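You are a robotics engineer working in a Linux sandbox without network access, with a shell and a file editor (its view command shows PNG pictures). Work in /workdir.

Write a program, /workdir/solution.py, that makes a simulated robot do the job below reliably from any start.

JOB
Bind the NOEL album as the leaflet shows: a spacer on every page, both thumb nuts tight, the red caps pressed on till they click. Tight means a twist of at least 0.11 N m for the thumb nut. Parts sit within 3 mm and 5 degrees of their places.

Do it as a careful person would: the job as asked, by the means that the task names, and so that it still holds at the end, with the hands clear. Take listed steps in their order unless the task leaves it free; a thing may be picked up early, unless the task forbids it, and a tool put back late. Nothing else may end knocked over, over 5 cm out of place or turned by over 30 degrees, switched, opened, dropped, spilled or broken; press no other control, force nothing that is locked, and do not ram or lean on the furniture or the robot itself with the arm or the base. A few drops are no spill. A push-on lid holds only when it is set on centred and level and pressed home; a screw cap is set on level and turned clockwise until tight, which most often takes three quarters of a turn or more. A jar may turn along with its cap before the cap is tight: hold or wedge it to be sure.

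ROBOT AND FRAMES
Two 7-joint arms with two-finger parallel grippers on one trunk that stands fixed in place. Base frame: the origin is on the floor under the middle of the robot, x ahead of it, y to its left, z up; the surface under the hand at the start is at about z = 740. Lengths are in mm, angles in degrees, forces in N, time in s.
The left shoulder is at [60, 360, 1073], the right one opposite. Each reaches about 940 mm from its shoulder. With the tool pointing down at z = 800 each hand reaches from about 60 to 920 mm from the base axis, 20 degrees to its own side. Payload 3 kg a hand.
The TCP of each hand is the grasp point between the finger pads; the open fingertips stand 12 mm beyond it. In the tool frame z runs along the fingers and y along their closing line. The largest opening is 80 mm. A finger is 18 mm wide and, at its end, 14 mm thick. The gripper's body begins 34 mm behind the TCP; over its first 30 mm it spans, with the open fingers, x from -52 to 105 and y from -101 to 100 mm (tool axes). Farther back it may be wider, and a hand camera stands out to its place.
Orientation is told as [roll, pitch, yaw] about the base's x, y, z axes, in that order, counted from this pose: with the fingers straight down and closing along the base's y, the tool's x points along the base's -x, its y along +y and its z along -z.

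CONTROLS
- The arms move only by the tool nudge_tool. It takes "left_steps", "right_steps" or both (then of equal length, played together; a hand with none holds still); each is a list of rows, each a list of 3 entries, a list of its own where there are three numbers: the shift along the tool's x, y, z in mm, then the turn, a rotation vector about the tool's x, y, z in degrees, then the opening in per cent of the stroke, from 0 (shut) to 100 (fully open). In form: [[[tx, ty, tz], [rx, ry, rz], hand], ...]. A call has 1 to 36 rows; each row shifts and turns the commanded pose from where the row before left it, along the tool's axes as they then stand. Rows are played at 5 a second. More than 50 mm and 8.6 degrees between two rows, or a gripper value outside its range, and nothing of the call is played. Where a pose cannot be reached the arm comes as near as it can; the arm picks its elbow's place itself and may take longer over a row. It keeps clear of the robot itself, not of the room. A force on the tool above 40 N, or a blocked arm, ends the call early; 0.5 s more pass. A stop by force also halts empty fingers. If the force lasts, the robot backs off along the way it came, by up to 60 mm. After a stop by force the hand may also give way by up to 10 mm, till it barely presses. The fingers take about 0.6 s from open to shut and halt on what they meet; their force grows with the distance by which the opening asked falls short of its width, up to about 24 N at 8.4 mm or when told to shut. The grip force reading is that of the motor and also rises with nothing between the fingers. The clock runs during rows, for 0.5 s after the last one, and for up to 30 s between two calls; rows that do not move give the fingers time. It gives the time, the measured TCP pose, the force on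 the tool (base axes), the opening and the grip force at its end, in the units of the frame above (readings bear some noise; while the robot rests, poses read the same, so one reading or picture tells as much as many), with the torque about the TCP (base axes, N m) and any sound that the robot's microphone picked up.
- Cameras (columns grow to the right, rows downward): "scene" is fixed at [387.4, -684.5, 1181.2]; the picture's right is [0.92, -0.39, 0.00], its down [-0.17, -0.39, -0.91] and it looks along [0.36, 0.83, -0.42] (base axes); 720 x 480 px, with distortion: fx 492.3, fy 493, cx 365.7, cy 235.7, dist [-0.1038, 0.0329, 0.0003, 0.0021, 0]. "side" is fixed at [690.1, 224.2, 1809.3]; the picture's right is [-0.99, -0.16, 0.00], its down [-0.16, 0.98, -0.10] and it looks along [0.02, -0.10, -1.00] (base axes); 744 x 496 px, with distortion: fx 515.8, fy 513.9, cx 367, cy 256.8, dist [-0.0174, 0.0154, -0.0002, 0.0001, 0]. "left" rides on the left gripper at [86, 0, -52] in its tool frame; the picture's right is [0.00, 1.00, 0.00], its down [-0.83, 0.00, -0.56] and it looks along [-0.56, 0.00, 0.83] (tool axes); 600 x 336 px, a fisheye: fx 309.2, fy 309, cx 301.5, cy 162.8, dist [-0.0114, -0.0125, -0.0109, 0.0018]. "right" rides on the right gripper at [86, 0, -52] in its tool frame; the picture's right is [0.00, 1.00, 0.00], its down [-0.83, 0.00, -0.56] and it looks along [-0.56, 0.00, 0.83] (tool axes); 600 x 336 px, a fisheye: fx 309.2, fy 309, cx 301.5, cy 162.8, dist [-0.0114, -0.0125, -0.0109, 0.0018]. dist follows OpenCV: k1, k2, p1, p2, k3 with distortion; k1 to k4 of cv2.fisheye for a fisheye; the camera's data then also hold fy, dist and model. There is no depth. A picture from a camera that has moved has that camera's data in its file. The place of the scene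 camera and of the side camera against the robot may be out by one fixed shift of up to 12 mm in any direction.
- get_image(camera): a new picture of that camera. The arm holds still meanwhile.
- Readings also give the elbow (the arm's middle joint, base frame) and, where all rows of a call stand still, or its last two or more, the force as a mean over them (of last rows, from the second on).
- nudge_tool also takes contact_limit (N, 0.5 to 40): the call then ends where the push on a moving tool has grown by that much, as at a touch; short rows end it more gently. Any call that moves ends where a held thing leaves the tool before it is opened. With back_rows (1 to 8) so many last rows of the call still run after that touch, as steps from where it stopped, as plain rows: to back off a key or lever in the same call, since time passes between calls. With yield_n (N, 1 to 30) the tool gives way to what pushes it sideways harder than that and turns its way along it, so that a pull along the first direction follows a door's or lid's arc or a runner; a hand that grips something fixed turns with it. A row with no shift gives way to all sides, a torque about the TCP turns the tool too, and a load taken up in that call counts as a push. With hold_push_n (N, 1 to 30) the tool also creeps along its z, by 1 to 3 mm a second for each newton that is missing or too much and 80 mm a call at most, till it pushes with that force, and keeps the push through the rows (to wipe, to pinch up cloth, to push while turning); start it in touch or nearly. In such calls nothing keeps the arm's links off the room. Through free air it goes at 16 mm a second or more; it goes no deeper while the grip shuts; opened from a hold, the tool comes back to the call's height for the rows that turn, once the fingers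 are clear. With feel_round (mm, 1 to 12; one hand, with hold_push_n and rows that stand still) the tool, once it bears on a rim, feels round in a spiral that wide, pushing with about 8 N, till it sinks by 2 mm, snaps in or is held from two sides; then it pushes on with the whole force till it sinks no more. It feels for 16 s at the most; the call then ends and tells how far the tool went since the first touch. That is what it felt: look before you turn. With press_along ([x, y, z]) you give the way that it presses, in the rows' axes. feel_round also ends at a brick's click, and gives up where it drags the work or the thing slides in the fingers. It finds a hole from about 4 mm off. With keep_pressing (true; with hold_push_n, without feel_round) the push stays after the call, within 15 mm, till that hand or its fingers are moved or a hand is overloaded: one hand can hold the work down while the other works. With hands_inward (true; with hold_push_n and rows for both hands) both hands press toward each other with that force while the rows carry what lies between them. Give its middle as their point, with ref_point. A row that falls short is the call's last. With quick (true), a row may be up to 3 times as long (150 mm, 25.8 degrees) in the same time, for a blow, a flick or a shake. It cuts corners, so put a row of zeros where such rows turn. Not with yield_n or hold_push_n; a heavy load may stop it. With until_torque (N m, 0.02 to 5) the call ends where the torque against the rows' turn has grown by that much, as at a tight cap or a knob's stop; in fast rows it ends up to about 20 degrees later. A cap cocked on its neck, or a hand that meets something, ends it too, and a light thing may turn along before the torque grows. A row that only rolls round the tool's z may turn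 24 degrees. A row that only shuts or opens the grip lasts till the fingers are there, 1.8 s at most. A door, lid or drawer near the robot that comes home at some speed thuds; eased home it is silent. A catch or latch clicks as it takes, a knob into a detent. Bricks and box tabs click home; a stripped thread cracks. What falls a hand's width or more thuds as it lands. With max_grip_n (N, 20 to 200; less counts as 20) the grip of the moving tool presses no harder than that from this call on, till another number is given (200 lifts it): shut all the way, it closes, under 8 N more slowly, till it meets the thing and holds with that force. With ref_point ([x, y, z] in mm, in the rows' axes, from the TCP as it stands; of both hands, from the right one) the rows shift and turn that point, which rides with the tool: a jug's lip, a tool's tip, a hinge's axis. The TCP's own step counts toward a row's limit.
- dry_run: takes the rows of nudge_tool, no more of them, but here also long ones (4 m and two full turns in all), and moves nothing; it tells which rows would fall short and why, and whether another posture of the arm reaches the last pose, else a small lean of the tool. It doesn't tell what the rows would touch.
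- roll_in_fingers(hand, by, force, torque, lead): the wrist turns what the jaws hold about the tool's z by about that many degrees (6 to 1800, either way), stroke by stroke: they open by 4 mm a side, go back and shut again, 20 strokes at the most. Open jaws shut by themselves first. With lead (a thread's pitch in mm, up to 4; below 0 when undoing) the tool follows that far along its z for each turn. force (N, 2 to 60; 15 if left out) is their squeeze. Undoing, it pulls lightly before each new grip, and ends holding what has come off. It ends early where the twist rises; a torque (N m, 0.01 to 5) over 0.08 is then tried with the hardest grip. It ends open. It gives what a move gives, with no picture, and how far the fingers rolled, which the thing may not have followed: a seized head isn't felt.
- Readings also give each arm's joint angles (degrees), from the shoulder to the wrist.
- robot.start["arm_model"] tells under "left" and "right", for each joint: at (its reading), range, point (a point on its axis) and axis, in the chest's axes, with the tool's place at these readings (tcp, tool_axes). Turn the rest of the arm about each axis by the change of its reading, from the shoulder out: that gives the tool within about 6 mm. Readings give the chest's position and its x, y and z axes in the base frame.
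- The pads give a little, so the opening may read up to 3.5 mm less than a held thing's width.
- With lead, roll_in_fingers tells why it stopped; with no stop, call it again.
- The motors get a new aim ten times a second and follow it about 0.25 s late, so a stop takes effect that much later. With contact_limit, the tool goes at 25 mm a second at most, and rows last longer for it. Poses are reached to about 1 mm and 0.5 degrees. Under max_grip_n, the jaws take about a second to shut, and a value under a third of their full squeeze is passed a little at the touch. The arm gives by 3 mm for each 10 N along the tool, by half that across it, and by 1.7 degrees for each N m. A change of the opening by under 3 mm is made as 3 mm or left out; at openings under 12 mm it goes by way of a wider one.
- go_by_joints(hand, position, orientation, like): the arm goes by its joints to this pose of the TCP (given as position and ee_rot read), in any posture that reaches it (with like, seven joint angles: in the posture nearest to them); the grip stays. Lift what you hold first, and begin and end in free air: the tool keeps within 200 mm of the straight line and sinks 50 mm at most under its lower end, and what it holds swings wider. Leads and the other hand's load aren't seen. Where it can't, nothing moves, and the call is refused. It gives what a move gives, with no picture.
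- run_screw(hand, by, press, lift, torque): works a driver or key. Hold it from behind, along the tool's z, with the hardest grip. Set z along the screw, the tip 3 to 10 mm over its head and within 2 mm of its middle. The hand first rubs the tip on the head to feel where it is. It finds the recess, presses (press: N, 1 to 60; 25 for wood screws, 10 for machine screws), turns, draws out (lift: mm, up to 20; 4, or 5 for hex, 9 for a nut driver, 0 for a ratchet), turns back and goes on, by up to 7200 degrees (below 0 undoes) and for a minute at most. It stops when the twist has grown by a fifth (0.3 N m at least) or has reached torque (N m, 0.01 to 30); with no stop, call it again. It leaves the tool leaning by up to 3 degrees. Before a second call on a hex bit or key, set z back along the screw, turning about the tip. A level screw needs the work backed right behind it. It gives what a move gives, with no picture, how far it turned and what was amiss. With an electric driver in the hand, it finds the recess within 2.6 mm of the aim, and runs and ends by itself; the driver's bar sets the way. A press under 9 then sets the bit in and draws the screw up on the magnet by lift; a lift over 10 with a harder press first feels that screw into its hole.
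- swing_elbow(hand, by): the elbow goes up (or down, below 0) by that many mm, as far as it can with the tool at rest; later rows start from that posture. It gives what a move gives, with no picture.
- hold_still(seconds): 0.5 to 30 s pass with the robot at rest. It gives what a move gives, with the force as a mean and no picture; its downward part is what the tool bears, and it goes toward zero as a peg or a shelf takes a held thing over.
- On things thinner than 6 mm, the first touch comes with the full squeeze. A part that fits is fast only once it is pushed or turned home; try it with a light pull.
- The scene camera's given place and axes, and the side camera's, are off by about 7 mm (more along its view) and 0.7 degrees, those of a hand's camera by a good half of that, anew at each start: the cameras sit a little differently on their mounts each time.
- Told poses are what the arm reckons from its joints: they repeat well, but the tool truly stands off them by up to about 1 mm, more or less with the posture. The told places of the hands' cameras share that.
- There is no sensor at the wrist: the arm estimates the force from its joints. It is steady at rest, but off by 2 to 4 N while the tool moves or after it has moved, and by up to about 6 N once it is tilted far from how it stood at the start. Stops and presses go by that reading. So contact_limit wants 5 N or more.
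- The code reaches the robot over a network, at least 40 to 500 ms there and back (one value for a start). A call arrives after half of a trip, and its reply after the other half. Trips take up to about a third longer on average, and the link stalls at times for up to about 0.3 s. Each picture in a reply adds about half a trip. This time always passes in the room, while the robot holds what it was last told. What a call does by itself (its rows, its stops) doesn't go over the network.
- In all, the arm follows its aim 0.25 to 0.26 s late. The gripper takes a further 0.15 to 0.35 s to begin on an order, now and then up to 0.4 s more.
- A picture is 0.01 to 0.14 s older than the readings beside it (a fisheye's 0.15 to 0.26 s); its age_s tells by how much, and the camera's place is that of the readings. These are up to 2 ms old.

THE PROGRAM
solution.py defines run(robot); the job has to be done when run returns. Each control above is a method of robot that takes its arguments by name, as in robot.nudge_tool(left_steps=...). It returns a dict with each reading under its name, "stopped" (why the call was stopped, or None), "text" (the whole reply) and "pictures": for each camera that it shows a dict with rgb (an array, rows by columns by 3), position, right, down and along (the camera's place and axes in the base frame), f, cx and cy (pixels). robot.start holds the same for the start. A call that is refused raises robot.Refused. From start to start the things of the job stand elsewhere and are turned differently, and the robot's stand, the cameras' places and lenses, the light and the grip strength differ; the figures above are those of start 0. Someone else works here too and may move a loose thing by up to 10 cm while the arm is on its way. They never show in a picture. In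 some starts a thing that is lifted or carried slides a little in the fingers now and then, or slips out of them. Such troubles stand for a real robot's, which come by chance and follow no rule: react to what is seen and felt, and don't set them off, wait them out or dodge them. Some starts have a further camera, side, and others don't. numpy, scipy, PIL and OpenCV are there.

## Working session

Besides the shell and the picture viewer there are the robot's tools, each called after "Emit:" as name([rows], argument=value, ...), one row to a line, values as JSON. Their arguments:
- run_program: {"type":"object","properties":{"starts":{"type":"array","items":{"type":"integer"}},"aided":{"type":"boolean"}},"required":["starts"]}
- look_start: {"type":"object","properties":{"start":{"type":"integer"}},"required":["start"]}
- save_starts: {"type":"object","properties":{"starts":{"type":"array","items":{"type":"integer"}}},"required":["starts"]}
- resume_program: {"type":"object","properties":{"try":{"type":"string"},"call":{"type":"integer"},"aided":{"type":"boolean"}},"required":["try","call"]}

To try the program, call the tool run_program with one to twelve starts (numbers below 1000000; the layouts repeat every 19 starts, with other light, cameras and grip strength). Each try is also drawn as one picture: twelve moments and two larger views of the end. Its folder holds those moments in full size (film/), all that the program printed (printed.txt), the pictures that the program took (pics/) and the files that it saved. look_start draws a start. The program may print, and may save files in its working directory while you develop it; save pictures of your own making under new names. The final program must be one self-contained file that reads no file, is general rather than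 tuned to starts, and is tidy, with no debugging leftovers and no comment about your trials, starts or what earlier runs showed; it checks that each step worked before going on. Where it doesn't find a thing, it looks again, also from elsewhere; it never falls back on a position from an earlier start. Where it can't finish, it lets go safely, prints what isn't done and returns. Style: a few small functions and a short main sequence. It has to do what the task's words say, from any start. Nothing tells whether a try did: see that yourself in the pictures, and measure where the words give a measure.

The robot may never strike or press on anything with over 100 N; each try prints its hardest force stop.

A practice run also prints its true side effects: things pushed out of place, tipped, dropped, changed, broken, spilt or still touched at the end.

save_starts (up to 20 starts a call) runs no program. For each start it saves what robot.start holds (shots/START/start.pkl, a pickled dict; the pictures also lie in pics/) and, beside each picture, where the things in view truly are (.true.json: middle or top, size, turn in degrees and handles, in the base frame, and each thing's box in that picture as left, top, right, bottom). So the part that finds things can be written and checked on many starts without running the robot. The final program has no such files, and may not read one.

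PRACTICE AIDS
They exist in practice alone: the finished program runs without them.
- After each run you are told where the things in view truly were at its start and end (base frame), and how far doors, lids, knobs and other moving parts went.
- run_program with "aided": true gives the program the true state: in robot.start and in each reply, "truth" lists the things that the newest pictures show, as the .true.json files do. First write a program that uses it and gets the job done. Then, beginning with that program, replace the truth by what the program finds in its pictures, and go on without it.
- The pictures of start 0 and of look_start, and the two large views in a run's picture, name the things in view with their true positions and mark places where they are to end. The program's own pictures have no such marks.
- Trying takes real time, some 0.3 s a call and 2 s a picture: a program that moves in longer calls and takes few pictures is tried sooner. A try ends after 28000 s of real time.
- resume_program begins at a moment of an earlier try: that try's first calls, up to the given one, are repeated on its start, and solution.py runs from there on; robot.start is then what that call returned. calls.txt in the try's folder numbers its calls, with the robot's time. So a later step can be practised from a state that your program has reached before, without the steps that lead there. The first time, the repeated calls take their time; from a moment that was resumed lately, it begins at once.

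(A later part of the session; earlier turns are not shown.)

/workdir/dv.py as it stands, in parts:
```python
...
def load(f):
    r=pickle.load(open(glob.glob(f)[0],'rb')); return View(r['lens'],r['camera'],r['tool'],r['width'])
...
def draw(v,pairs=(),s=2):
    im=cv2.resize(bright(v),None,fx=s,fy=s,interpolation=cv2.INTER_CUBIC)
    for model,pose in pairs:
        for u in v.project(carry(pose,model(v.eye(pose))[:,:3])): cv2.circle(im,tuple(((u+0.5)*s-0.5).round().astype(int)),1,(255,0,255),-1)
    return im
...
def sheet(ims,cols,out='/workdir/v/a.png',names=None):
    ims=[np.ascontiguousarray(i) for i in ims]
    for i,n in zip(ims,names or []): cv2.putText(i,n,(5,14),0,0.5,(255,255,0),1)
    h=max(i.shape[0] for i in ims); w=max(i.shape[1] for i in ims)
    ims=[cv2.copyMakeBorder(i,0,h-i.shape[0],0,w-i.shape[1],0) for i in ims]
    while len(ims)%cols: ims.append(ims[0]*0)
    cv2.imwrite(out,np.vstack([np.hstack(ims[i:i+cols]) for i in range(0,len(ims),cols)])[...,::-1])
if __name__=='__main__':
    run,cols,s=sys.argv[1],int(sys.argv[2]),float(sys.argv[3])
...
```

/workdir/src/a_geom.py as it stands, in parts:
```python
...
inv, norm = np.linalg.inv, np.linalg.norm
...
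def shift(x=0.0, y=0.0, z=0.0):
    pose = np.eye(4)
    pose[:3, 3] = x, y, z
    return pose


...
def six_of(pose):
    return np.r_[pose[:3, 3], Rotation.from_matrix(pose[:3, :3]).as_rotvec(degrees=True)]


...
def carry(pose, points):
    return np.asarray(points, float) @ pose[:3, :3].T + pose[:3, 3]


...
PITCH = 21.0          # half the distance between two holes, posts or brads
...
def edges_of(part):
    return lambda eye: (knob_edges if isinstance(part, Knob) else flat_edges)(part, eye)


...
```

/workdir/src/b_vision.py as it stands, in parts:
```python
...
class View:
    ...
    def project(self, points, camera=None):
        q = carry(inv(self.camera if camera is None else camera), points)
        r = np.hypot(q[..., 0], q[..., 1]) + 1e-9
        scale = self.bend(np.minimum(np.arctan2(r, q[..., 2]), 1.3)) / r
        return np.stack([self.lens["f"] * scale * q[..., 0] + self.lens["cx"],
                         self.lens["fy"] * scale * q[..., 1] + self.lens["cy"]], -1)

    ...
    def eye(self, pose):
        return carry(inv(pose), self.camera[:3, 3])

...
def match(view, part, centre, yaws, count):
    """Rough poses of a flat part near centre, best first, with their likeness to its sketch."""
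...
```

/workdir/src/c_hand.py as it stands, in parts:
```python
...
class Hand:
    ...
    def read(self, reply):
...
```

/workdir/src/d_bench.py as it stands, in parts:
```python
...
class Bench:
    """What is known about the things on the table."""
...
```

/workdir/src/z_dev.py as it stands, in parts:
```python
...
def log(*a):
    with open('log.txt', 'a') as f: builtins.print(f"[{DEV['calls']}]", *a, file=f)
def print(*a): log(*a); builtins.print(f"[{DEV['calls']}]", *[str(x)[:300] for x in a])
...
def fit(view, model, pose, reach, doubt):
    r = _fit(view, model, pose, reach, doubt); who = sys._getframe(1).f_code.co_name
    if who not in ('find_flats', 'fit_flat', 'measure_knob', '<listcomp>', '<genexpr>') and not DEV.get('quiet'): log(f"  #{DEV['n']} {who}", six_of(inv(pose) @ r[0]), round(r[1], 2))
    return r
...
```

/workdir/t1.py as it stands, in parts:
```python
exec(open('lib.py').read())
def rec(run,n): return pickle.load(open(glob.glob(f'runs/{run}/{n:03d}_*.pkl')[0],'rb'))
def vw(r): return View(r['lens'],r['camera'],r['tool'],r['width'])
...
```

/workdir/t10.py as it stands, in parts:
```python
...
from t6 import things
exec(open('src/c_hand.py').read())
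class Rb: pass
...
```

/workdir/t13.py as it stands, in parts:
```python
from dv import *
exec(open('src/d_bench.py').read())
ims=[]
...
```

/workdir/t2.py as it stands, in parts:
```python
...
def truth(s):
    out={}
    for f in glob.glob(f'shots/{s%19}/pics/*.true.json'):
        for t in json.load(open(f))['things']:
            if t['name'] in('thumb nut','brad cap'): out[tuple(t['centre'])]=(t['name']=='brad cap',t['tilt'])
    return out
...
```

View /workdir/v/a.png

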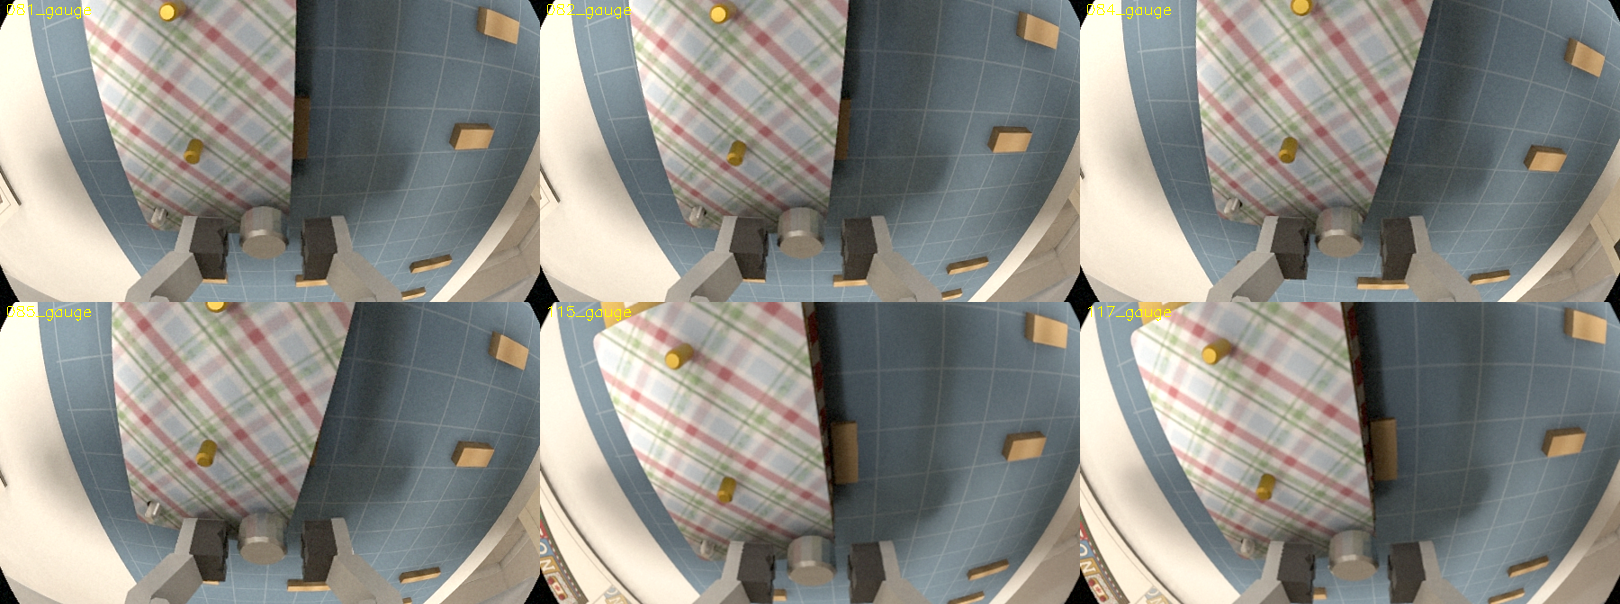

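```bash
cd /workdir && cat src/b_vision.py | sed -n 1,175p
```

```text
# ------------------------------------------------------------------ seeing

class View:
    """A picture of a hand camera, with the poses of that camera and of its tool."""

    def __init__(self, picture, camera, tool, width):
        self.lens = picture
        self.rgb = picture["rgb"].astype(np.float32)
        self.camera, self.tool, self.gradients = camera, tool, {}
        rows, columns = self.rgb.shape[:2]
        self.clear = np.zeros((rows, columns), np.uint8)
        cv2.circle(self.clear, (columns // 2, rows // 2), int(1.02 * picture["f"]), 1, -1)
        self.clear[:2] = self.clear[-2:] = self.clear[:, :2] = self.clear[:, -2:] = 0
        for side in (-1, 1):
            for xs, ys, zs in (((-10, 10), (-0.5, 15.5), (-9, 13)), ((-13, 13), (7, 29), (-45, -8))):
                self.hide(tool, xs, side * np.add(ys, width / 2), zs)

    def hide(self, pose, xs, ys, zs):
        """Leave out what a box covers."""
        points = list(itertools.product(np.linspace(*xs, 8), np.linspace(*ys, 4), zs))
        cv2.fillConvexPoly(self.clear, cv2.convexHull(self.project(carry(pose, points)).astype(np.int32)), 0)

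    def without(self, boxes):
        """A copy that leaves out what some boxes cover, each given as a pose and its extent."""
        view = copy.copy(self)
        view.clear = self.clear.copy()
        for pose, extent in boxes:
            view.hide(pose, *extent)
        return view

    def bend(self, angle):
        return angle * (1 + sum(k * angle ** (2 * i + 2) for i, k in enumerate(self.lens["dist"])))

    def project(self, points, camera=None):
        q = carry(inv(self.camera if camera is None else camera), points)
        r = np.hypot(q[..., 0], q[..., 1]) + 1e-9
        scale = self.bend(np.minimum(np.arctan2(r, q[..., 2]), 1.3)) / r
        return np.stack([self.lens["f"] * scale * q[..., 0] + self.lens["cx"],
                         self.lens["fy"] * scale * q[..., 1] + self.lens["cy"]], -1)

    def onto(self, pixels, height):
        """The points at a height that these pixels show."""
        xy = (np.asarray(pixels, float) - [self.lens["cx"], self.lens["cy"]]) / [self.lens["f"], self.lens["fy"]]
        bent = angle = norm(xy, axis=-1, keepdims=True) + 1e-9
        for _ in range(6):
            angle = angle * bent / self.bend(angle)
        rays = np.concatenate([xy / bent * np.sin(angle), np.cos(angle)], -1) @ self.camera[:3, :3].T
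        return self.camera[:3, 3] + rays * (height - self.camera[2, 3]) / rays[..., 2:]

    def sample(self, image, pixels, how=cv2.INTER_LINEAR):
        pixels = pixels.astype(np.float32)
        return cv2.remap(image, pixels[..., 0], pixels[..., 1], how)

    def sees(self, pixels):
        return self.sample(self.clear, np.atleast_3d(pixels.T).T, cv2.INTER_NEAREST).reshape(pixels.shape[:-1]) > 0

    def plan(self, pose, half, res):
        """The picture laid onto the xy plane of pose: image, where it is valid, and its points."""
        x, y = np.meshgrid(*[np.arange(-int(h / res), int(h / res) + 1) * res for h in half], indexing="ij")
        points = carry(pose, np.stack([x, y, 0 * x], -1))
        pixels = self.project(points)
        spread = res * self.lens["f"] / abs(self.camera[2, 3] - pose[2, 3])
        rgb = cv2.GaussianBlur(self.rgb, (0, 0), 0.35 * spread) if spread > 1.5 else self.rgb
        return self.sample(rgb, pixels), self.sees(pixels), points

    def eye(self, pose):
        return carry(inv(pose), self.camera[:3, 3])

    def contrast(self, blur):
        """Colour gradients along columns and rows, relative to the brightness nearby."""
        if blur not in self.gradients:
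            smooth = cv2.GaussianBlur(self.rgb, (0, 0), blur)
            level = cv2.GaussianBlur(self.rgb.mean(2), (0, 0), 5)[..., None] + 25
            self.gradients[blur] = [np.gradient(smooth, axis=axis) / level for axis in (1, 0)]
        return self.gradients[blur]


def edge_pixels(view, edges, pose):
    """Where edge points lie in the picture, and their normals there."""
    pixels = view.project(carry(pose, edges[:, :3]))
    along = view.project(carry(pose, edges[:, :3] + 0.1 * edges[:, 3:])) - pixels
    along /= norm(along, axis=1, keepdims=True) + 1e-9
    return pixels, along[:, ::-1] * [1, -1]


def edge_strength(view, contrast, pixels, normals):
    """The colour step across the normals, less a part of the step along them."""
    gu, gv = (view.sample(g, pixels) for g in contrast)
    nu, nv = normals[..., :1], normals[..., 1:]
    return np.maximum(norm(gu * nu + gv * nv, axis=-1) - 0.7 * norm(gu * nv - gv * nu, axis=-1), 0)


def search(view, model, pose, reach, count=5):
    """Of the poses within reach (six bounds, in the part's axes), those most backed by edges."""
    edges = model(view.eye(pose))
    pixels, normals = edge_pixels(view, edges, pose)
    near = view.sees(pixels)
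    if near.sum() < 12:
        return [pose]
    keep = np.flatnonzero(near)[::1 + near.sum() // 260]
    points, normals, contrast = edges[keep, :3], normals[keep], view.contrast(1.5)
    grain = 3.0 * norm(view.eye(pose)) / view.lens["f"]
    strides = [grain] * 3 + [np.degrees(grain / np.percentile(norm(points, axis=1), 70))] * 3
    axes = [np.linspace(-r, r, 2 * int(np.ceil(r / s)) + 1) for r, s in zip(reach, strides)]
    shifts, scores = np.array(list(itertools.product(*axes[:3]))), []
    for turn in itertools.product(*axes[3:]):
        pixels = view.project(carry(pose, carry(spin(*turn), points) + shifts[:, None]))
        strength = edge_strength(view, contrast, pixels, normals) * view.sees(pixels)
        scores.append((strength / (strength + 0.03)).mean(1))
    scores = np.array(scores).T.reshape([len(axis) for axis in axes])
    tops = np.argwhere(scores == ndimage.maximum_filter(scores, 3))
    tops = tops[np.argsort(-scores[tuple(tops.T)])[:count]]
    return [pose @ step([axis[i] for axis, i in zip(axes, top)]) for top in tops]


def refine(views, model, pose, doubt):
    """Pull a pose onto the edges nearby. Gives it with the share of the edges that agree."""
    start, offsets = pose, np.arange(-7, 7.1, 0.25)
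    contrasts = [view.contrast(0.9) for view in views]
    prior = np.diag(1 / np.square(doubt))
    for blur in (2.5, 1.8, 1.2, 0.8, 0.6):
        slopes, peaks = [], []
        for view, contrast in zip(views, contrasts):
            edges = model(view.eye(pose))
            edges = edges[view.sees(view.project(carry(pose, edges[:, :3])))]
            if len(edges) < 12:
                return start, 0.0
            pixels, normals = edge_pixels(view, edges, pose)
            moved = [view.project(carry(pose @ step(d), edges[:, :3])) - pixels for d in 0.01 * np.eye(6)]
            slopes.append(np.stack([(m * normals).sum(1) for m in moved], 1) / 0.01)
            s = edge_strength(view, contrast, pixels[:, None] + offsets[:, None] * normals[:, None], normals[:, None])
            s = ndimage.gaussian_filter1d(s, 1.5, axis=1)
            peaks.append((s == ndimage.maximum_filter1d(s, 7, axis=1)) * s ** 2 / (s ** 2 + 0.025 ** 2))
        slopes, peaks, change = np.vstack(slopes), np.vstack(peaks), np.zeros(6)
        for _ in range(8):
            pull = peaks * np.exp(-0.5 * ((offsets - (slopes @ change)[:, None]) / blur) ** 2)
            total = pull.sum(1)
            weight, target = total / (total + 0.25), pull @ offsets / (total + 1e-9)
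            change = np.linalg.solve(slopes.T @ (weight[:, None] * slopes) / 4 + prior,
                                     slopes.T @ (weight * target) / 4 - prior @ six_of(inv(start) @ pose))
        pose = pose @ step(change)
    agree = peaks * np.exp(-0.5 * (offsets - (slopes @ change)[:, None]) ** 2)
    return pose, float(agree.max(1).mean())


def fit(view, model, pose, reach, doubt):
    return max((refine([view], model, guess, doubt) for guess in search(view, model, pose, reach)),
               key=lambda result: result[1])


def blueness(image):
    return np.log((image[..., 2] + 8) / (image[..., 0] + 8))


def colour_gains(view, pose):
    """The gains that take a camera's colour cast off the board, which fills most of the plan round pose."""
    image, valid, _ = view.plan(pose, (110, 110), 2)
    colours = image[valid][np.argsort(blueness(image[valid]))]
    gains = BLUE / np.median(colours[len(colours) * 3 // 5:len(colours) * 4 // 5], 0)
    return gains / gains.mean()


def crossings(view, pose):
    """Points near pose where two lines of the board's grid cross; pose gives their direction."""
    res = 0.5
    image, valid, points = view.plan(pose, (110, 110), res)
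    grey = np.log(image.sum(2) + 10)
    across = -ndimage.gaussian_filter(grey, (1.6, 8), order=(2, 0))
    along = -ndimage.gaussian_filter(grey, (8, 1.6), order=(0, 2))
    bare = ndimage.minimum_filter(valid & (blueness(cv2.blur(image, (5, 5))) > 0.05), 25, mode="constant")
    both = np.minimum(across, along)
    found = []
    for i, j in np.argwhere((both == ndimage.maximum_filter(both, 31)) & (both > 0.003) & bare):
        peak = [(a - c) / (2 * (a - 2 * b + c) - 1e-9) for a, b, c in (across[i - 1:i + 2, j], along[i, j - 1:j + 2])]
```

```bash
cd /workdir && sed -n 1,296p src/a_geom.py | grep -n -A150 "^class Flat" | sed -e 's/^[0-9]*[-:]//' | head -170; grep -n -E "^[A-Z_, ]+ = " src/a_geom.py
```

```text
class Flat:
    """A flat part. Its origin is on its top face between the holes; x runs to the free end."""
    name: str
    ends: tuple
    half: float
    thick: float
    colour: tuple
    corner: float = 4.0
    holes: tuple = ((0, -PITCH), (0, PITCH))
    photo: tuple = None
    raised: tuple = ()
    pattern: np.ndarray = None
    pose: np.ndarray = None
    fallen: bool = False

    @property
    def middle(self):
        return sum(self.ends) / 2

    @property
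    def centre(self):
        return carry(self.pose, [self.middle, 0, 0])

    @property
    def width(self):
        return 2 * self.half

    @property
    def extent(self):
        return self.ends, (-self.half, self.half), (-self.thick, 0)

    def boxes(self):
        """Boxes that cover the part, each as x from, x to, y from, y to and top."""
        return [(*self.ends, -self.half, self.half, 0), *self.raised]


@dataclass(eq=False)
class Knob:
    """A nut or a cap. Its origin is at its mouth; z runs to the closed end."""
    name: str
    radius: float
    height: float
    hues: tuple  # from and to of log(red / green), and of log(red / blue)
    pose: np.ndarray = None
    fallen: bool = False

    @property
    def centre(self):
        return carry(self.pose, [0, 0, self.height / 2])

    @property
    def width(self):
        return 2 * self.radius

    @property
    def extent(self):
        return (-self.radius, self.radius), (-self.radius, self.radius), (0, self.height)

    @property
    def upright(self):
        return tilt_of(self.pose) < 20

    def discord(self, colours):
        """How far the colours of some pixels are from its own."""
        logs = np.log(colours + 10)
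        hues = np.percentile(logs[:, :1] - logs[:, 1:], 65, axis=0)
        return norm(hues - np.clip(hues, *np.transpose(self.hues)))

    def posed(self, point, yaw, tilt, clear=0.0):
        """Its pose over a point of the floor, with the closed end tilted toward yaw."""
        rise = self.height / 2 * abs(np.cos(np.radians(tilt))) + self.radius * np.sin(np.radians(tilt))
        return frame(point, yaw) @ shift(z=rise + clear) @ spin(y=tilt) @ shift(z=-self.height / 2)


def page(letter, length, colour):
    photo = (18, length - 46)
    return Flat(f"page {letter}", (-12, length - 12), 30, 3, colour, photo=photo, raised=[(*photo, -22, 22, 3)])


def make_kit():
    jig = [(4, 34, -41, 41, 1), (174, 204, -41, 41, 1), (-23, 231, -13, 13, 1)]
    posts = [(-3, 3, y - 3, y + 3, POST) for y in (-PITCH, PITCH)]
    back = Flat("back cover", (-12, 220), 30, 2.5, (175, 70, 75), corner=0.1, holes=(), raised=jig + posts)
    pages = [page("L", 228, (65, 135, 80)), page("E", 196, (215, 135, 135)),
             page("O", 164, (115, 165, 210)), page("N", 132, (215, 175, 80))]
    spacers = [Flat("spacer", (-12, 12), 30, 3.5, (220, 190, 140)) for _ in pages]
    cover = Flat("front cover", (-12, 88), 30, 3, (220, 212, 208), raised=[(x - 3, x + 3, -3, 3, BRAD) for x in BRADS])
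    label = Flat("label", (-29, 29), 14, 2, (215, 185, 100), corner=9,
                 holes=((-PITCH, 0), (PITCH, 0)))
    return back, pages, spacers, cover, label


def ring(centre, radius, z, count):
    """Points and tangents of a level circle."""
    a = (np.arange(count) + 0.5) * 2 * np.pi / count
    return np.c_[centre[0] + radius * np.cos(a), centre[1] + radius * np.sin(a), np.full(count, z),
                 -np.sin(a), np.cos(a), np.zeros(count)]


def line(a, b, spacing=2.0):
    a, b = np.array(a, float), np.array(b, float)
    count = max(1, int(norm(b - a) / spacing))
    points = a + np.outer((np.arange(count) + 0.5) / count, b - a)
    return np.c_[points, np.tile((b - a) / norm(b - a), (count, 1))]


def outline(ends, half, corner, z):
    """Points and tangents of a rounded rectangle, anticlockwise."""
    (x0, x1), y, r = ends, half, corner
    pieces = [line((x0 + r, -y, z), (x1 - r, -y, z)), line((x1, r - y, z), (x1, y - r, z)),
              line((x1 - r, y, z), (x0 + r, y, z)), line((x0, y - r, z), (x0, r - y, z))]
    count = int(r * 0.8)
    if count:
        for k, centre in enumerate([(x1 - r, y - r), (x0 + r, y - r), (x0 + r, r - y), (x1 - r, r - y)]):
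            pieces.append(ring(centre, r, z, 4 * count)[k * count:(k + 1) * count])
    return np.vstack(pieces)


def facing(edges, eye):
    """Those edge points of an anticlockwise outline whose wall the eye sees."""
    outward = np.c_[edges[:, 4], -edges[:, 3]]
    return edges[(outward * (eye[:2] - edges[:, :2])).sum(1) > 0]


def flanks(centre, radius, z0, z1, eye, spacing=1.0):
    """The two lines along which an upright cylinder stands out against its background."""
    to_eye = eye[:2] - centre
    a = np.arctan2(to_eye[1], to_eye[0])
    b = np.arccos(min(1.0, radius / norm(to_eye)))
    feet = [centre + radius * np.array([np.cos(c), np.sin(c)]) for c in (a - b, a + b)]
    return np.vstack([line((*foot, z0), (*foot, z1), spacing) for foot in feet])


def flat_edges(part, eye):
    """The edges of a flat part as seen from eye (in its frame), as rows of point and tangent."""
    pieces = [outline(part.ends, part.half, part.corner, 0),
              facing(outline(part.ends, part.half, part.corner, -part.thick), eye)]
    pieces += [ring(hole, 2.9, 0, 24) for hole in part.holes]
    if part.photo:
        pieces += [outline(part.photo, 22, 0.1, 3), facing(outline(part.photo, 22, 0.1, 0), eye)]
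    if part.name == "label":
        pieces += [outline((-13.5, 13.5), 10.5, 1.5, 0)]
    if part.name == "back cover":
        pieces += [post_edges(eye, 2)]
    if part.name == "front cover":
        pieces += [piece for x in BRADS for piece in (flanks(np.array([x, 0]), 2.2, 0.5, BRAD - 1, eye), ring((x, 0), 1.6, BRAD, 12))]
    return np.vstack(pieces)


def post_edges(eye, bottom):
    pieces = []
79:DOWN = spin(y=180)  # turns a frame with z up into a tool frame that points down
84:BOARD_TOP, TABLE_TOP = 746.0, 740.0  # each hand shifts its heights so that these hold
85:BOARD_SIZE, GRID = (840, 300), 25.4
86:REST = 7.0            # height of the rests on which the flat parts are laid out
87:PITCH = 21.0          # half the distance between two holes, posts or brads
88:POST, BRAD = 35.5, 7.0  # their heights
89:STUD, LEAD = 6.0, 0.8   # how far the posts stand out of the front cover; the lead of their thread
90:BRADS = (32.0, 74.0)  # how far the brads stand from the front cover's holes
91:PEGS = ((355, -117), (305, -117), (330, -74), (280, -74))  # on the board, from its middle
92:BLUE, WHITE, DARK = (81, 94, 101), (240, 238, 228), (25, 28, 30)
```

```bash
cd /workdir && sed -n '/^def post_edges/,$p' src/a_geom.py; python3 - <<'E'
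exec(open('dv.py').read().split("if __name__")[0])
exec(open('src/c_hand.py').read()); exec(open('src/d_bench.py').read())
ims=[]
for run,n,k in (('020_start27',115,0),('020_start27',117,0),('020_start27',118,0),('020_start31',135,1),('020_start31',136,1),('020_start29',82,0)):
    f=glob.glob(f'runs/{run}/{n:03d}_*.pkl')[0]; r=pickle.load(open(f,'rb')); v=load(f)
    b=Bench(np.eye(4)); nut=b.nuts[0]; cover=dict(r['poses'])['front cover']
    seat=cover@shift(0,(-PITCH,PITCH)[k])
    p,a=fit(v,edges_of(nut),seat@shift(z=2.5),(2,2,3,0,0,0),(1,1,3,.1,.1,.1))
    c=v.project(carry(p,[0,0,6])).astype(int); s=4
    im=draw(v,[(edges_of(nut),p)],s); raw=draw(v,[],s)
    m=cv2.resize(v.clear,None,fx=s,fy=s,interpolation=cv2.INTER_NEAREST); im[m==0]//=2
    cut=lambda im: cv2.copyMakeBorder(im,200,200,200,200,0)[c[1]*s+200-140:c[1]*s+200+160,c[0]*s+200-130:c[0]*s+200+130]
    ims.append(np.vstack([cut(raw),cut(im)])); print(run,n,six_of(inv(seat)@p)[:3],round(a,2))
sheet(ims,6)
E
```

```text
def post_edges(eye, bottom):
    pieces = []
    for post in np.array([[0, -PITCH], [0, PITCH]]):
        tip = ring(post, 1.6, POST, 12)
        pieces += [flanks(post, 2.5, bottom, POST - 1.5, eye), facing(tip, 2 * np.r_[post, 0] - eye)]
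    return np.vstack(pieces)


def knob_edges(knob, eye):
    r, h, axis, bevel = knob.radius, knob.height, np.zeros(2), 0.14 * knob.radius
    pieces = [flanks(axis, r, 1, h - bevel, eye), facing(ring(axis, r, h - bevel, 40), eye)]
    if eye[2] > h:
        pieces += [ring(axis, r - bevel, h, 48)]
    if eye[2] < 0:
        pieces += [ring(axis, r - 0.3, 0, 48), ring(axis, 2.7, 0, 16)]
    else:
        pieces += [facing(ring(axis, r, 0.3, 24), eye)]
    return np.vstack(pieces)


def edges_of(part):
    return lambda eye: (knob_edges if isinstance(part, Knob) else flat_edges)(part, eye)


def sketch(part, res, rim):
    """A rough picture of a flat part on the board, from above; rows run along its x."""
    fine = 4
    size = np.ceil(np.array([part.ends[1] - part.ends[0] + 2 * rim, 2 * (part.half + rim)]) / res).astype(int)
    x, y = [(np.arange(n * fine) - (n * fine - 1) / 2) * res / fine for n in size]
    x, y = np.meshgrid(x + part.middle, y, indexing="ij")

    def box(x0, x1, y0, y1):
        return (x > x0) & (x < x1) & (y > y0) & (y < y1)

    picture = np.full(x.shape + (3,), BLUE, np.float32)
    picture[box(*part.ends, -part.half, part.half)] = part.colour
    if part.photo:
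        x0, x1 = part.photo
        picture[box(x0, x1, -22, 22)] = WHITE
        picture[box(x0 + 1.5, x1 - 1.5, -20.5, 20.5)] = 150, 120, 70
        picture[box(x0 + 1.5, x1 - 1.5, -20.5, -9)] = 85, 70, 60
        picture[box(x1 + 5, x1 + 30, -20, 20)] = (np.array(part.colour) + WHITE) / 2
    if part.name == "label":
        picture[box(-13.5, 13.5, -10.5, 10.5)] = WHITE
        picture[np.hypot(x, y) < 7.5] = 220, 150, 150
    if part.name == "back cover":
        x, y = np.abs(x - part.middle), np.abs(y)
        picture[box(71, 101, 30.5, 40.5) | box(116.5, 126.5, -1, 13.5)] = 225, 180, 115
    for hole in part.holes:
        picture[np.hypot(x - hole[0], y - hole[1]) < 3] = DARK
    return cv2.resize(picture, tuple(size[::-1]), interpolation=cv2.INTER_AREA)

020_start27 115 [-0.66 -0.55  3.85] 0.72
020_start27 117 [ 0.01 -1.07  2.7 ] 0.69
020_start27 118 [-0.92 -1.58  2.74] 0.72
020_start31 135 [ 1.68 -1.14  0.48] 0.75
020_start31 136 [-0.24 -1.81  0.92] 0.61
020_start29 82 [-1.34  1.49  2.93] 0.72
```

View /workdir/v/a.png

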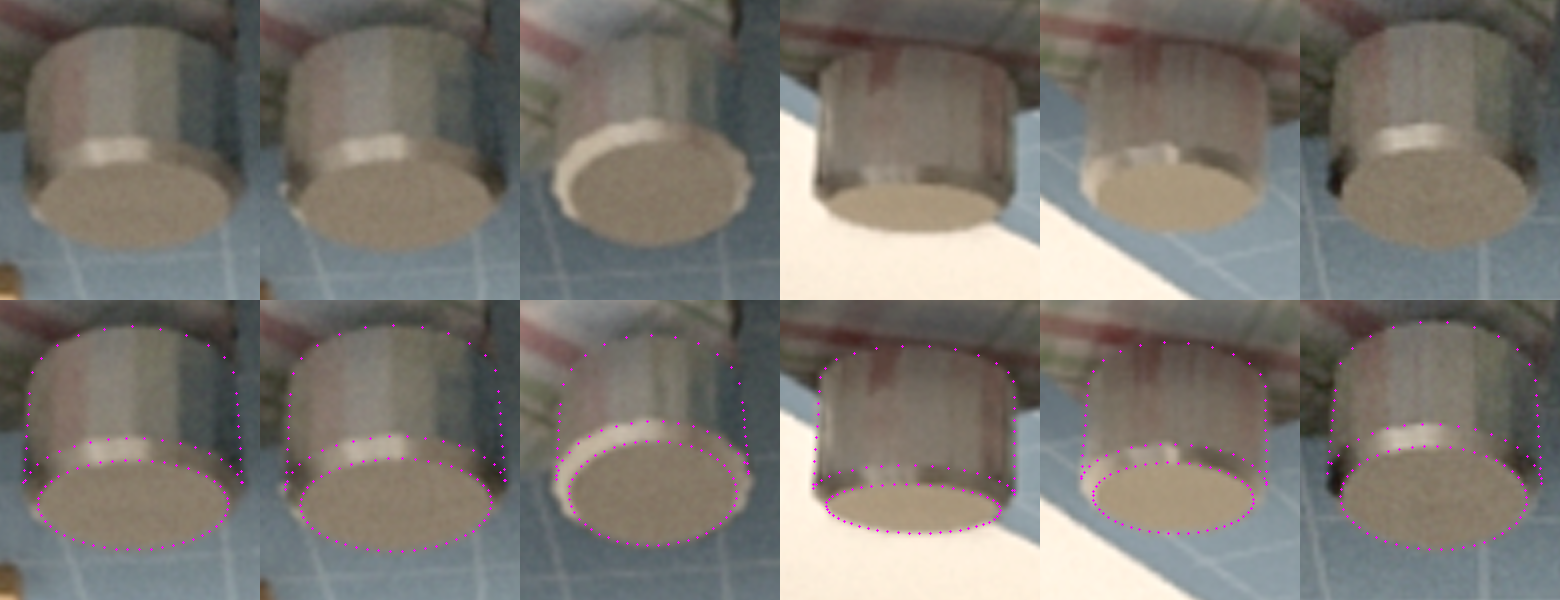

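```bash
cd /workdir && L() { awk -v a=$2 -v b=$3 '{n=substr($1,2)+0; if (n>=a && n<=b) print}' runs/$1/log.txt | sed -e 's/ (left hand).*//' | cut -c1-110; echo; }; L 020_start36 128 145; L 020_start31 208 227;  L 020_start31 264 280; L 020_start27 228 322 | grep -v -E "follow_board|measure_flat"; L 020_start20 468 481; grep -c "" runs/020_start23/log.txt; L 020_start23 560 625 | grep -v -E "trace|gauge \[|held"
```

```text
[130]   #43 measure_held_flat [-2.24 -0.36  1.7   0.08  0.98 -0.1 ] 0.61
[131]   stop stopped in row 5
[133]   stop stopped in row 4
[135]   stop stopped in row 5
[137]   stop stopped in row 4
[139]   stop stopped in row 4
[142]   #44 measure_seated [ 2.1   0.46 11.38 -0.05  0.51  0.07] 0.7
[144]   #45 measure_seated [ 2.39  0.46 11.18 -0.12  0.43  0.13] 0.71
[145] Mishap: the spacer does not lie in its seat
[145] recover left 

[210]   #66 measure_flat [ 0.28 -0.5   0.36 -0.   -0.13 -0.51] 0.92
[210] pick spacer left 
[215]   #67 measure_held_flat [ 0.04  0.04  0.23 -0.02 -0.22  0.08] 0.84
[215] thread spacer back cover left 
[217]   #68 measure_held_flat [ 0.28  0.22 -0.1   0.04 -0.22 -0.09] 0.77
[217]   #68 follow_album [-0.14 -0.18  0.05  0.    0.   -0.04] 0.89
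[220]   #69 measure_held_flat [-0.64  0.22  0.33 -0.25  0.23  0.07] 0.66
[224]   #70 measure_seated [ 0.32 -0.1  -2.36 -0.03 -0.32  0.03] 0.54
[226]   #71 measure_seated [-0.87  0.25 -0.63 -0.01 -1.09  0.03] 0.55
[227] Mishap: the spacer does not lie in its seat
[227] recover left 

[265]   #80 measure_held_flat [-2.11 -0.15 -0.49  1.04  1.24 -0.76] 0.67
[277]   #81 measure_seated [ 2.14  1.02 -2.08  0.03  1.06 -0.15] 0.74
[279]   #82 measure_seated [ 1.92  1.08 -1.57 -0.01  0.38 -0.09] 0.73
[280] Mishap: the spacer does not lie in its seat
[280] recover left 

[229] pick spacer left 
[234]   #72 measure_held_flat [-0.09  0.1   0.02  0.05 -0.3  -0.1 ] 0.78
[234] thread spacer back cover left 
[236]   #73 measure_held_flat [-0.43  0.21  0.05 -0.02  0.49 -0.11] 0.72
[236]   #73 follow_album [-0.26 -0.05 -0.12  0.   -0.   -0.05] 0.86
[239]   #74 measure_held_flat [-3.16  0.91  2.07 -0.07  1.36 -0.06] 0.68
[242]   #75 measure_held_flat [-2.3   0.59  1.24 -0.11  1.59  0.02] 0.74
[242]   #75 follow_album [ 0.18 -0.09 -0.    0.   -0.   -0.03] 0.87
[248]   stop stopped in row 5
[249]   #76 measure_held_flat [-2.44  0.69  1.56 -0.07  3.13  0.04] 0.71
[252]   #77 measure_held_flat [ 0.14 -0.18 -0.22  0.08 -0.02  0.  ] 0.81
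[252]   #77 follow_album [-1.25  0.43 -0.09  0.    0.   -0.01] 0.83
[258]   stop stopped in row 7
[259]   #78 measure_held_flat [-1.78  0.6   0.84 -0.06  0.56  0.04] 0.75
[262]   #79 measure_held_flat [ 2.24 -0.58 -0.9   0.06 -0.86  0.09] 0.8
[262]   #79 follow_album [-1.9  -0.12 -0.18 -0.    0.    0.01] 0.79
[267]   #80 measure_held_flat [-2.1   0.71  1.07  0.14  0.41 -0.03] 0.72
[268] Mishap: the spacer did not go onto its pins
[268] recover left 
[269] put left 
[271]   #81 measure_held_flat [-0.09 -0.03  0.02 -0.04  0.35  0.05] 0.85
[272]   stop stopped in row 6
[276] stack spacer left t=503.8 real=796
[282]   located spacer [679.23 -65.81 752.94  17.48   0.48  89.81] near [681.62 -50.41 757.38]
[284] pick spacer left 
[290]   #87 measure_held_flat [-0.53  0.52  0.13  0.33  0.89 -0.15] 0.75
[290] thread spacer back cover left 
[292]   #88 measure_held_flat [-0.31 -0.01  0.39  0.04  1.56 -0.09] 0.73
[292]   #88 follow_album [-2.72  0.07  0.25  0.    0.    0.01] 0.84
[294]   stop stopped in row 6
[295]   #89 measure_held_flat [ 0.05 -0.05 -0.15 -0.07 -0.31  0.05] 0.77
[298]   #90 measure_held_flat [-0.13 -0.1   0.   -0.02  0.34 -0.04] 0.72
[298]   #90 follow_album [ 0.26 -0.19  0.17  0.    0.   -0.01] 0.8
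[301]   #91 measure_held_flat [-2.71  1.26  1.76 -0.05  0.8  -0.09] 0.68
[304]   #92 measure_held_flat [ 3.   -1.23 -1.68  0.05 -0.88 -0.06] 0.73
[304]   #92 follow_album [ 0.12  0.15 -0.15 -0.    0.    0.02] 0.81
[307]   #93 measure_held_flat [-1.85  0.7   1.02 -0.03  0.43 -0.03] 0.66
[316]   stop stopped in row 1
[319]   #94 measure_seated [ 1.21 -1.03 -1.46 -0.06  3.23  0.06] 0.72
[321]   #95 measure_seated [-0.09 -0.24  0.45 -0.02  2.86  0.09] 0.68
[322] Mishap: the spacer does not lie in its seat
[322] recover left 

[469]   #110 measure_held_flat [-0.77 -0.16 -3.02 -0.18  0.14  0.13] 0.87
[469]   #110 trace [ 0.56 -0.01  0.    0.6 ] 0.81
[472]   #111 measure_held_flat [ 0.16 -0.02 -0.19 -0.16 -0.17  0.12] 0.73
[476]   #112 measure_seated [-0.54  0.14 -7.32 -0.02 -0.04  0.13] 0.79
[476] press cap left t=1138.4 real=2078
[476] Mishap: there is no way to take the cap
[476] recover left 
[480]   #113 follow_board [ 0.13  0.26 -0.46  0.01 -0.02 -0.  ] 0.91
[480]   follow_board [747.58  32.6  746.     0.     0.   -89.69]
[480] press cap left t=1148.6 real=2086
[480] Mishap: there is no way to take the cap
[480] recover left 

408
[560]     pushing [806.01  98.76 802.74] [-1.1  1.  16.3]
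[561]     pushing [806.21  98.66 802.64] [-0.4  0.7 19.1]
[562]   SOUND heard: snap
[562]     pushing [806.21  98.46 801.64] [-0.6 -0.4 18.4]
[563]     pushing [806.71  98.46 802.14] [-1.5  1.1  1.7]
[563]   push [806.71  98.46 802.14] F [-1.5  1.1  1.7] clicks 1
[566]   gauge 0.94
[566] tap cap left 
[568]   stop stopped in row 7
[569]     pushing [806.45  97.72 802.04] [-0.2  3.   3.1]
[570]     pushing [806.45  97.82 802.04] [-0.9  2.5  6.3]
[571]     pushing [806.25  98.02 801.94] [-0.1  1.9  9.3]
[572]     pushing [806.45  98.22 801.94] [-1.6  2.1 11.7]
[573]     pushing [806.15  98.22 801.84] [ 0.5  1.9 14.3]
[574]     pushing [805.95  98.12 801.74] [-0.2  2.2 17.1]
[575]     pushing [805.85  98.12 801.54] [-0.6  2.  20.5]
[576]     pushing [806.05  98.22 801.44] [-2.4  1.4 23.4]
[577]     pushing [806.05  98.32 801.34] [-0.8  0.7 24. ]
[578]     pushing [806.25  98.42 801.34] [-2.9  2.3 29.7]
[579]     pushing [806.65  98.32 801.24] [-3.   2.3 30.8]
[580]     pushing [806.95  98.32 802.04] [-1.   2.4  2.5]
[580]   push [806.95  98.32 802.04] F [-1.   2.4  2.5] clicks 1
[583]   gauge 0.99
[583] tap cap left 
[585]   stop stopped in row 7
[586]     pushing [807.34  98.74 802.14] [-0.4 -0.3  4.3]
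[587]     pushing [806.34  98.84 801.84] [1.1 0.  7.5]
[588]     pushing [806.34  98.94 801.74] [ 1.1 -0.4 10.5]
[589]     pushing [806.04  98.94 801.74] [-0.5  0.1 13.2]
[590]     pushing [806.14  98.84 801.64] [-1.5  0.5 16.6]
[591]     pushing [806.14  98.64 801.54] [-1.1 -0.3 18.7]
[592]     pushing [806.34  98.64 801.54] [-1.8 -0.5 20.2]
[593]     pushing [806.54  98.64 801.44] [-2.2 -0.4 25. ]
[594]     pushing [806.84  98.54 801.34] [-3.4  0.1 28. ]
[595]     pushing [806.84  98.64 801.34] [-2.4  0.6 31.3]
[596]     pushing [807.54  98.54 802.14] [-1.5  0.2  3.9]
[596]   push [807.54  98.54 802.14] F [-1.5  0.2  3.9] clicks 1
[599]   gauge 0.9
[599] tap cap left 
[601]   stop stopped in row 7
[602]     pushing [807.67  98.57 802.14] [ 0.3 -0.1  4.1]
[603]     pushing [807.67  98.67 802.04] [-0.7  0.3  7. ]
[604]     pushing [807.27  98.87 801.84] [0.9 0.5 9.3]
[605]     pushing [807.07  98.87 801.84] [ 0.2  0.8 12.5]
[606]     pushing [807.17  98.67 801.74] [-0.7  1.  15.5]
[607]     pushing [807.07  98.67 801.64] [ 0.2  0.1 18.1]
[608]     pushing [807.17  98.57 801.64] [-1.5  0.9 21.7]
[609]     pushing [807.07  98.47 801.54] [-0.4  1.5 24.5]
[610]     pushing [807.27  98.47 801.44] [-2.5  1.  28.4]
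[611]     pushing [807.27  98.47 801.44] [-0.1  0.3 26.9]
[612]     pushing [807.57  98.47 801.14] [ 0.5 -0.1 30.9]
[613]     pushing [808.17  98.77 802.14] [-1.6 -0.1  3.1]
[613]   push [808.17  98.77 802.14] F [-1.6 -0.1  3.1] clicks 1
[615] Mishap: the cap does not click home
[615] recover left 
[619]   #124 follow_board [ 0.12 -0.05 -0.26  0.01 -0.04 -0.  ] 0.96
[619]   follow_board [747.87  25.1  746.     0.     0.   -89.66]
[619] press cap left t=1288.2 real=2604
[621]   gauge 0.48
[621] tap cap left 
[623]   stop stopped in row 7
[624]     pushing [807.39  98.5  802.34] [-0.9 -1.9  2.4]
[625]     pushing [807.39  98.5  802.24] [-1.5 -1.7  5.2]
```

```bash
cd /workdir && cat > t15.py <<'E'
import pickle,sys,numpy as np,re
def rel(tr):
    g=lambda n,f=lambda t:True:[t for t in tr if t['name']==n and f(t)]
    c=g('plaid front cover',lambda t:t['centre'][2]>770); P=sorted(g('album page',lambda t:abs(t['centre'][0]-810)<25),key=lambda t:t['centre'][2]); n=g('thumb nut',lambda t:775<t['centre'][2]<789)
    return (c and (c[0]['centre'][0],c[0]['yaw']), [(int(p['centre'][0]),int(p['yaw'])) for p in P], sorted(int(t['centre'][0]) for t in n))
for run in sys.argv[1:]:
    T=pickle.load(open(f'runs/{run}/truth.pkl','rb'))
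    marks=[(int(re.match(r'\[(\d+)',l).group(1)),l.split()[1]) for l in open(f'runs/{run}/log.txt') if re.match(r'\[\d+\] (screw thumb|label|press|END)',l)]
    print(run)
    for m,name in marks:
        seen=[rel(tr) for c,n,tr in T if n=='get_image' and c<=m+(3 if name!='END' else 0)]
        seen=[s for s in seen if s[0] and len(s[1])==4] or [None]
        print('  ',m,name,seen[-1])
E
python3 t15.py 020_start28 020_start25 020_start33 020_start34 020_start36 020_start31; awk '{n=substr($1,2)+0; if (n>=555) print}' runs/020_start28/log.txt | grep -E "push|set_on|SOUND" | cut -c1-80
```

```text
020_start28
   249 screw ((811.0, -90.0), [(810, -90), (811, -90), (811, -90), (811, -90)], [])
   354 screw ((806.0, -92.0), [(809, -90), (809, -90), (807, -91), (806, -91)], [787])
   473 label ((800.0, -92.0), [(804, -89), (803, -89), (802, -90), (801, -90)], [781, 823])
   494 press ((800.0, -92.0), [(804, -89), (803, -89), (802, -90), (801, -90)], [781, 823])
   558 press ((800.0, -92.0), [(804, -89), (803, -89), (802, -90), (801, -90)], [781, 823])
   599 END ((799.0, -92.0), [(804, -89), (803, -89), (802, -90), (801, -91)], [781, 823])
020_start25
   240 screw ((811.0, -90.0), [(811, -90), (812, -90), (811, -90), (811, -90)], [])
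   351 screw ((809.0, -91.0), [(810, -90), (810, -90), (810, -90), (809, -91)], [789])
   458 label ((807.0, -91.0), [(808, -90), (808, -90), (808, -90), (807, -91)], [787, 829])
   477 press ((806.0, -91.0), [(808, -90), (808, -89), (808, -90), (807, -91)], [786, 828])
   518 press ((805.0, -91.0), [(808, -90), (808, -90), (807, -90), (806, -91)], [786, 828])
   564 END ((806.0, -91.0), [(808, -90), (808, -90), (807, -90), (806, -91)], [786, 828])
020_start33
   241 screw ((810.0, -90.0), [(810, -90), (810, -89), (810, -90), (810, -90)], [])
   342 screw ((811.0, -91.0), [(812, -90), (813, -90), (813, -90), (813, -90)], [792])
   454 label ((806.0, -91.0), [(807, -90), (807, -90), (808, -90), (807, -90)], [787, 829])
   479 press ((806.0, -91.0), [(807, -90), (807, -90), (808, -90), (807, -90)], [787, 829])
   520 press ((806.0, -91.0), [(807, -90), (807, -90), (808, -90), (807, -90)], [787, 829])
   559 END ((806.0, -91.0), [(807, -90), (807, -90), (807, -90), (806, -90)], [786, 828])
020_start34
   250 screw ((810.0, -89.0), [(809, -90), (810, -89), (809, -90), (809, -89)], [])
   368 screw ((806.0, -92.0), [(809, -90), (809, -89), (808, -90), (807, -90)], [787])
   499 label ((803.0, -92.0), [(804, -90), (804, -90), (803, -91), (803, -91)], [784, 826])
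   514 press ((803.0, -92.0), [(804, -90), (804, -90), (803, -91), (803, -91)], [784, 826])
   551 press ((802.0, -92.0), [(804, -90), (803, -90), (803, -91), (803, -91)], [783, 825])
   579 END ((801.0, -91.0), [(804, -90), (803, -90), (803, -90), (802, -90)], [782, 824])
020_start36
   283 screw ((811.0, -90.0), [(811, -90), (812, -89), (811, -90), (811, -90)], [])
   406 screw ((810.0, -91.0), [(811, -90), (812, -90), (811, -90), (811, -90)], [790])
   514 label ((807.0, -91.0), [(808, -90), (809, -89), (808, -90), (808, -90)], [786, 828])
   533 press ((807.0, -90.0), [(808, -90), (809, -89), (808, -90), (808, -90)], [786, 828])
   577 press ((806.0, -91.0), [(807, -90), (808, -89), (807, -90), (807, -90)], [786, 828])
   624 END ((806.0, -91.0), [(808, -90), (809, -89), (808, -90), (807, -90)], [786, 828])
020_start31
   316 screw ((812.0, -91.0), [(811, -90), (811, -90), (812, -90), (812, -90)], [])
   429 screw ((818.0, -91.0), [(817, -90), (817, -90), (819, -89), (819, -89)], [796])
   593 screw ((823.0, -92.0), [(822, -90), (822, -90), (824, -90), (824, -90)], [802, 844])
   652 screw ((823.0, -92.0), [(822, -90), (822, -90), (824, -90), (824, -90)], [802, 844])
   656 screw ((823.0, -92.0), [(822, -90), (822, -90), (824, -90), (824, -90)], [802, 844])
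   660 screw ((823.0, -92.0), [(822, -90), (822, -90), (824, -90), (824, -90)], [802, 844])
   664 screw ((823.0, -92.0), [(822, -90), (822, -90), (824, -90), (824, -90)], [802, 844])
   668 screw ((823.0, -92.0), [(822, -90), (822, -90), (824, -90), (824, -90)], [802, 844])
   672 screw ((823.0, -92.0), [(822, -90), (822, -90), (824, -90), (824, -90)], [802, 844])
   676 screw ((823.0, -92.0), [(822, -90), (822, -90), (824, -90), (824, -90)], [802, 844])
   680 screw ((823.0, -92.0), [(822, -90), (822, -90), (824, -90), (824, -90)], [802, 844])
   683 END ((823.0, -92.0), [(822, -90), (822, -90), (824, -90), (824, -90)], [802, 844])
[555]     pushing [800.28 106.7  802.37] [-0.2 -0.2  2.1]
[555]   push [800.28 106.7  802.37] F [-0.2 -0.2  2.1] clicks 1
[585]   set_on [-0.53  0.5   1.43]
[586]     pushing [798.49  64.43 795.28] [ 2.5 -2.   3.4]
[587]     pushing [798.49  64.53 795.18] [ 2.1 -1.7  6.4]
[588]     pushing [798.49  64.43 795.18] [ 3.2 -1.3  8.7]
[589]     pushing [798.39  64.53 795.08] [ 3.  -2.2 11.1]
[590]     pushing [798.29  64.53 794.98] [ 3.7 -1.5 13.5]
[591]     pushing [798.19  64.63 794.88] [ 4.  -2.7 16.2]
[592]   SOUND heard: snap
[592]     pushing [798.39  64.63 793.88] [ 3.7 -2.8 17.8]
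[593]     pushing [798.89  64.33 794.18] [-0.2 -0.5  2.9]
[593]   push [798.89  64.33 794.18] F [-0.2 -0.5  2.9] clicks 2
```

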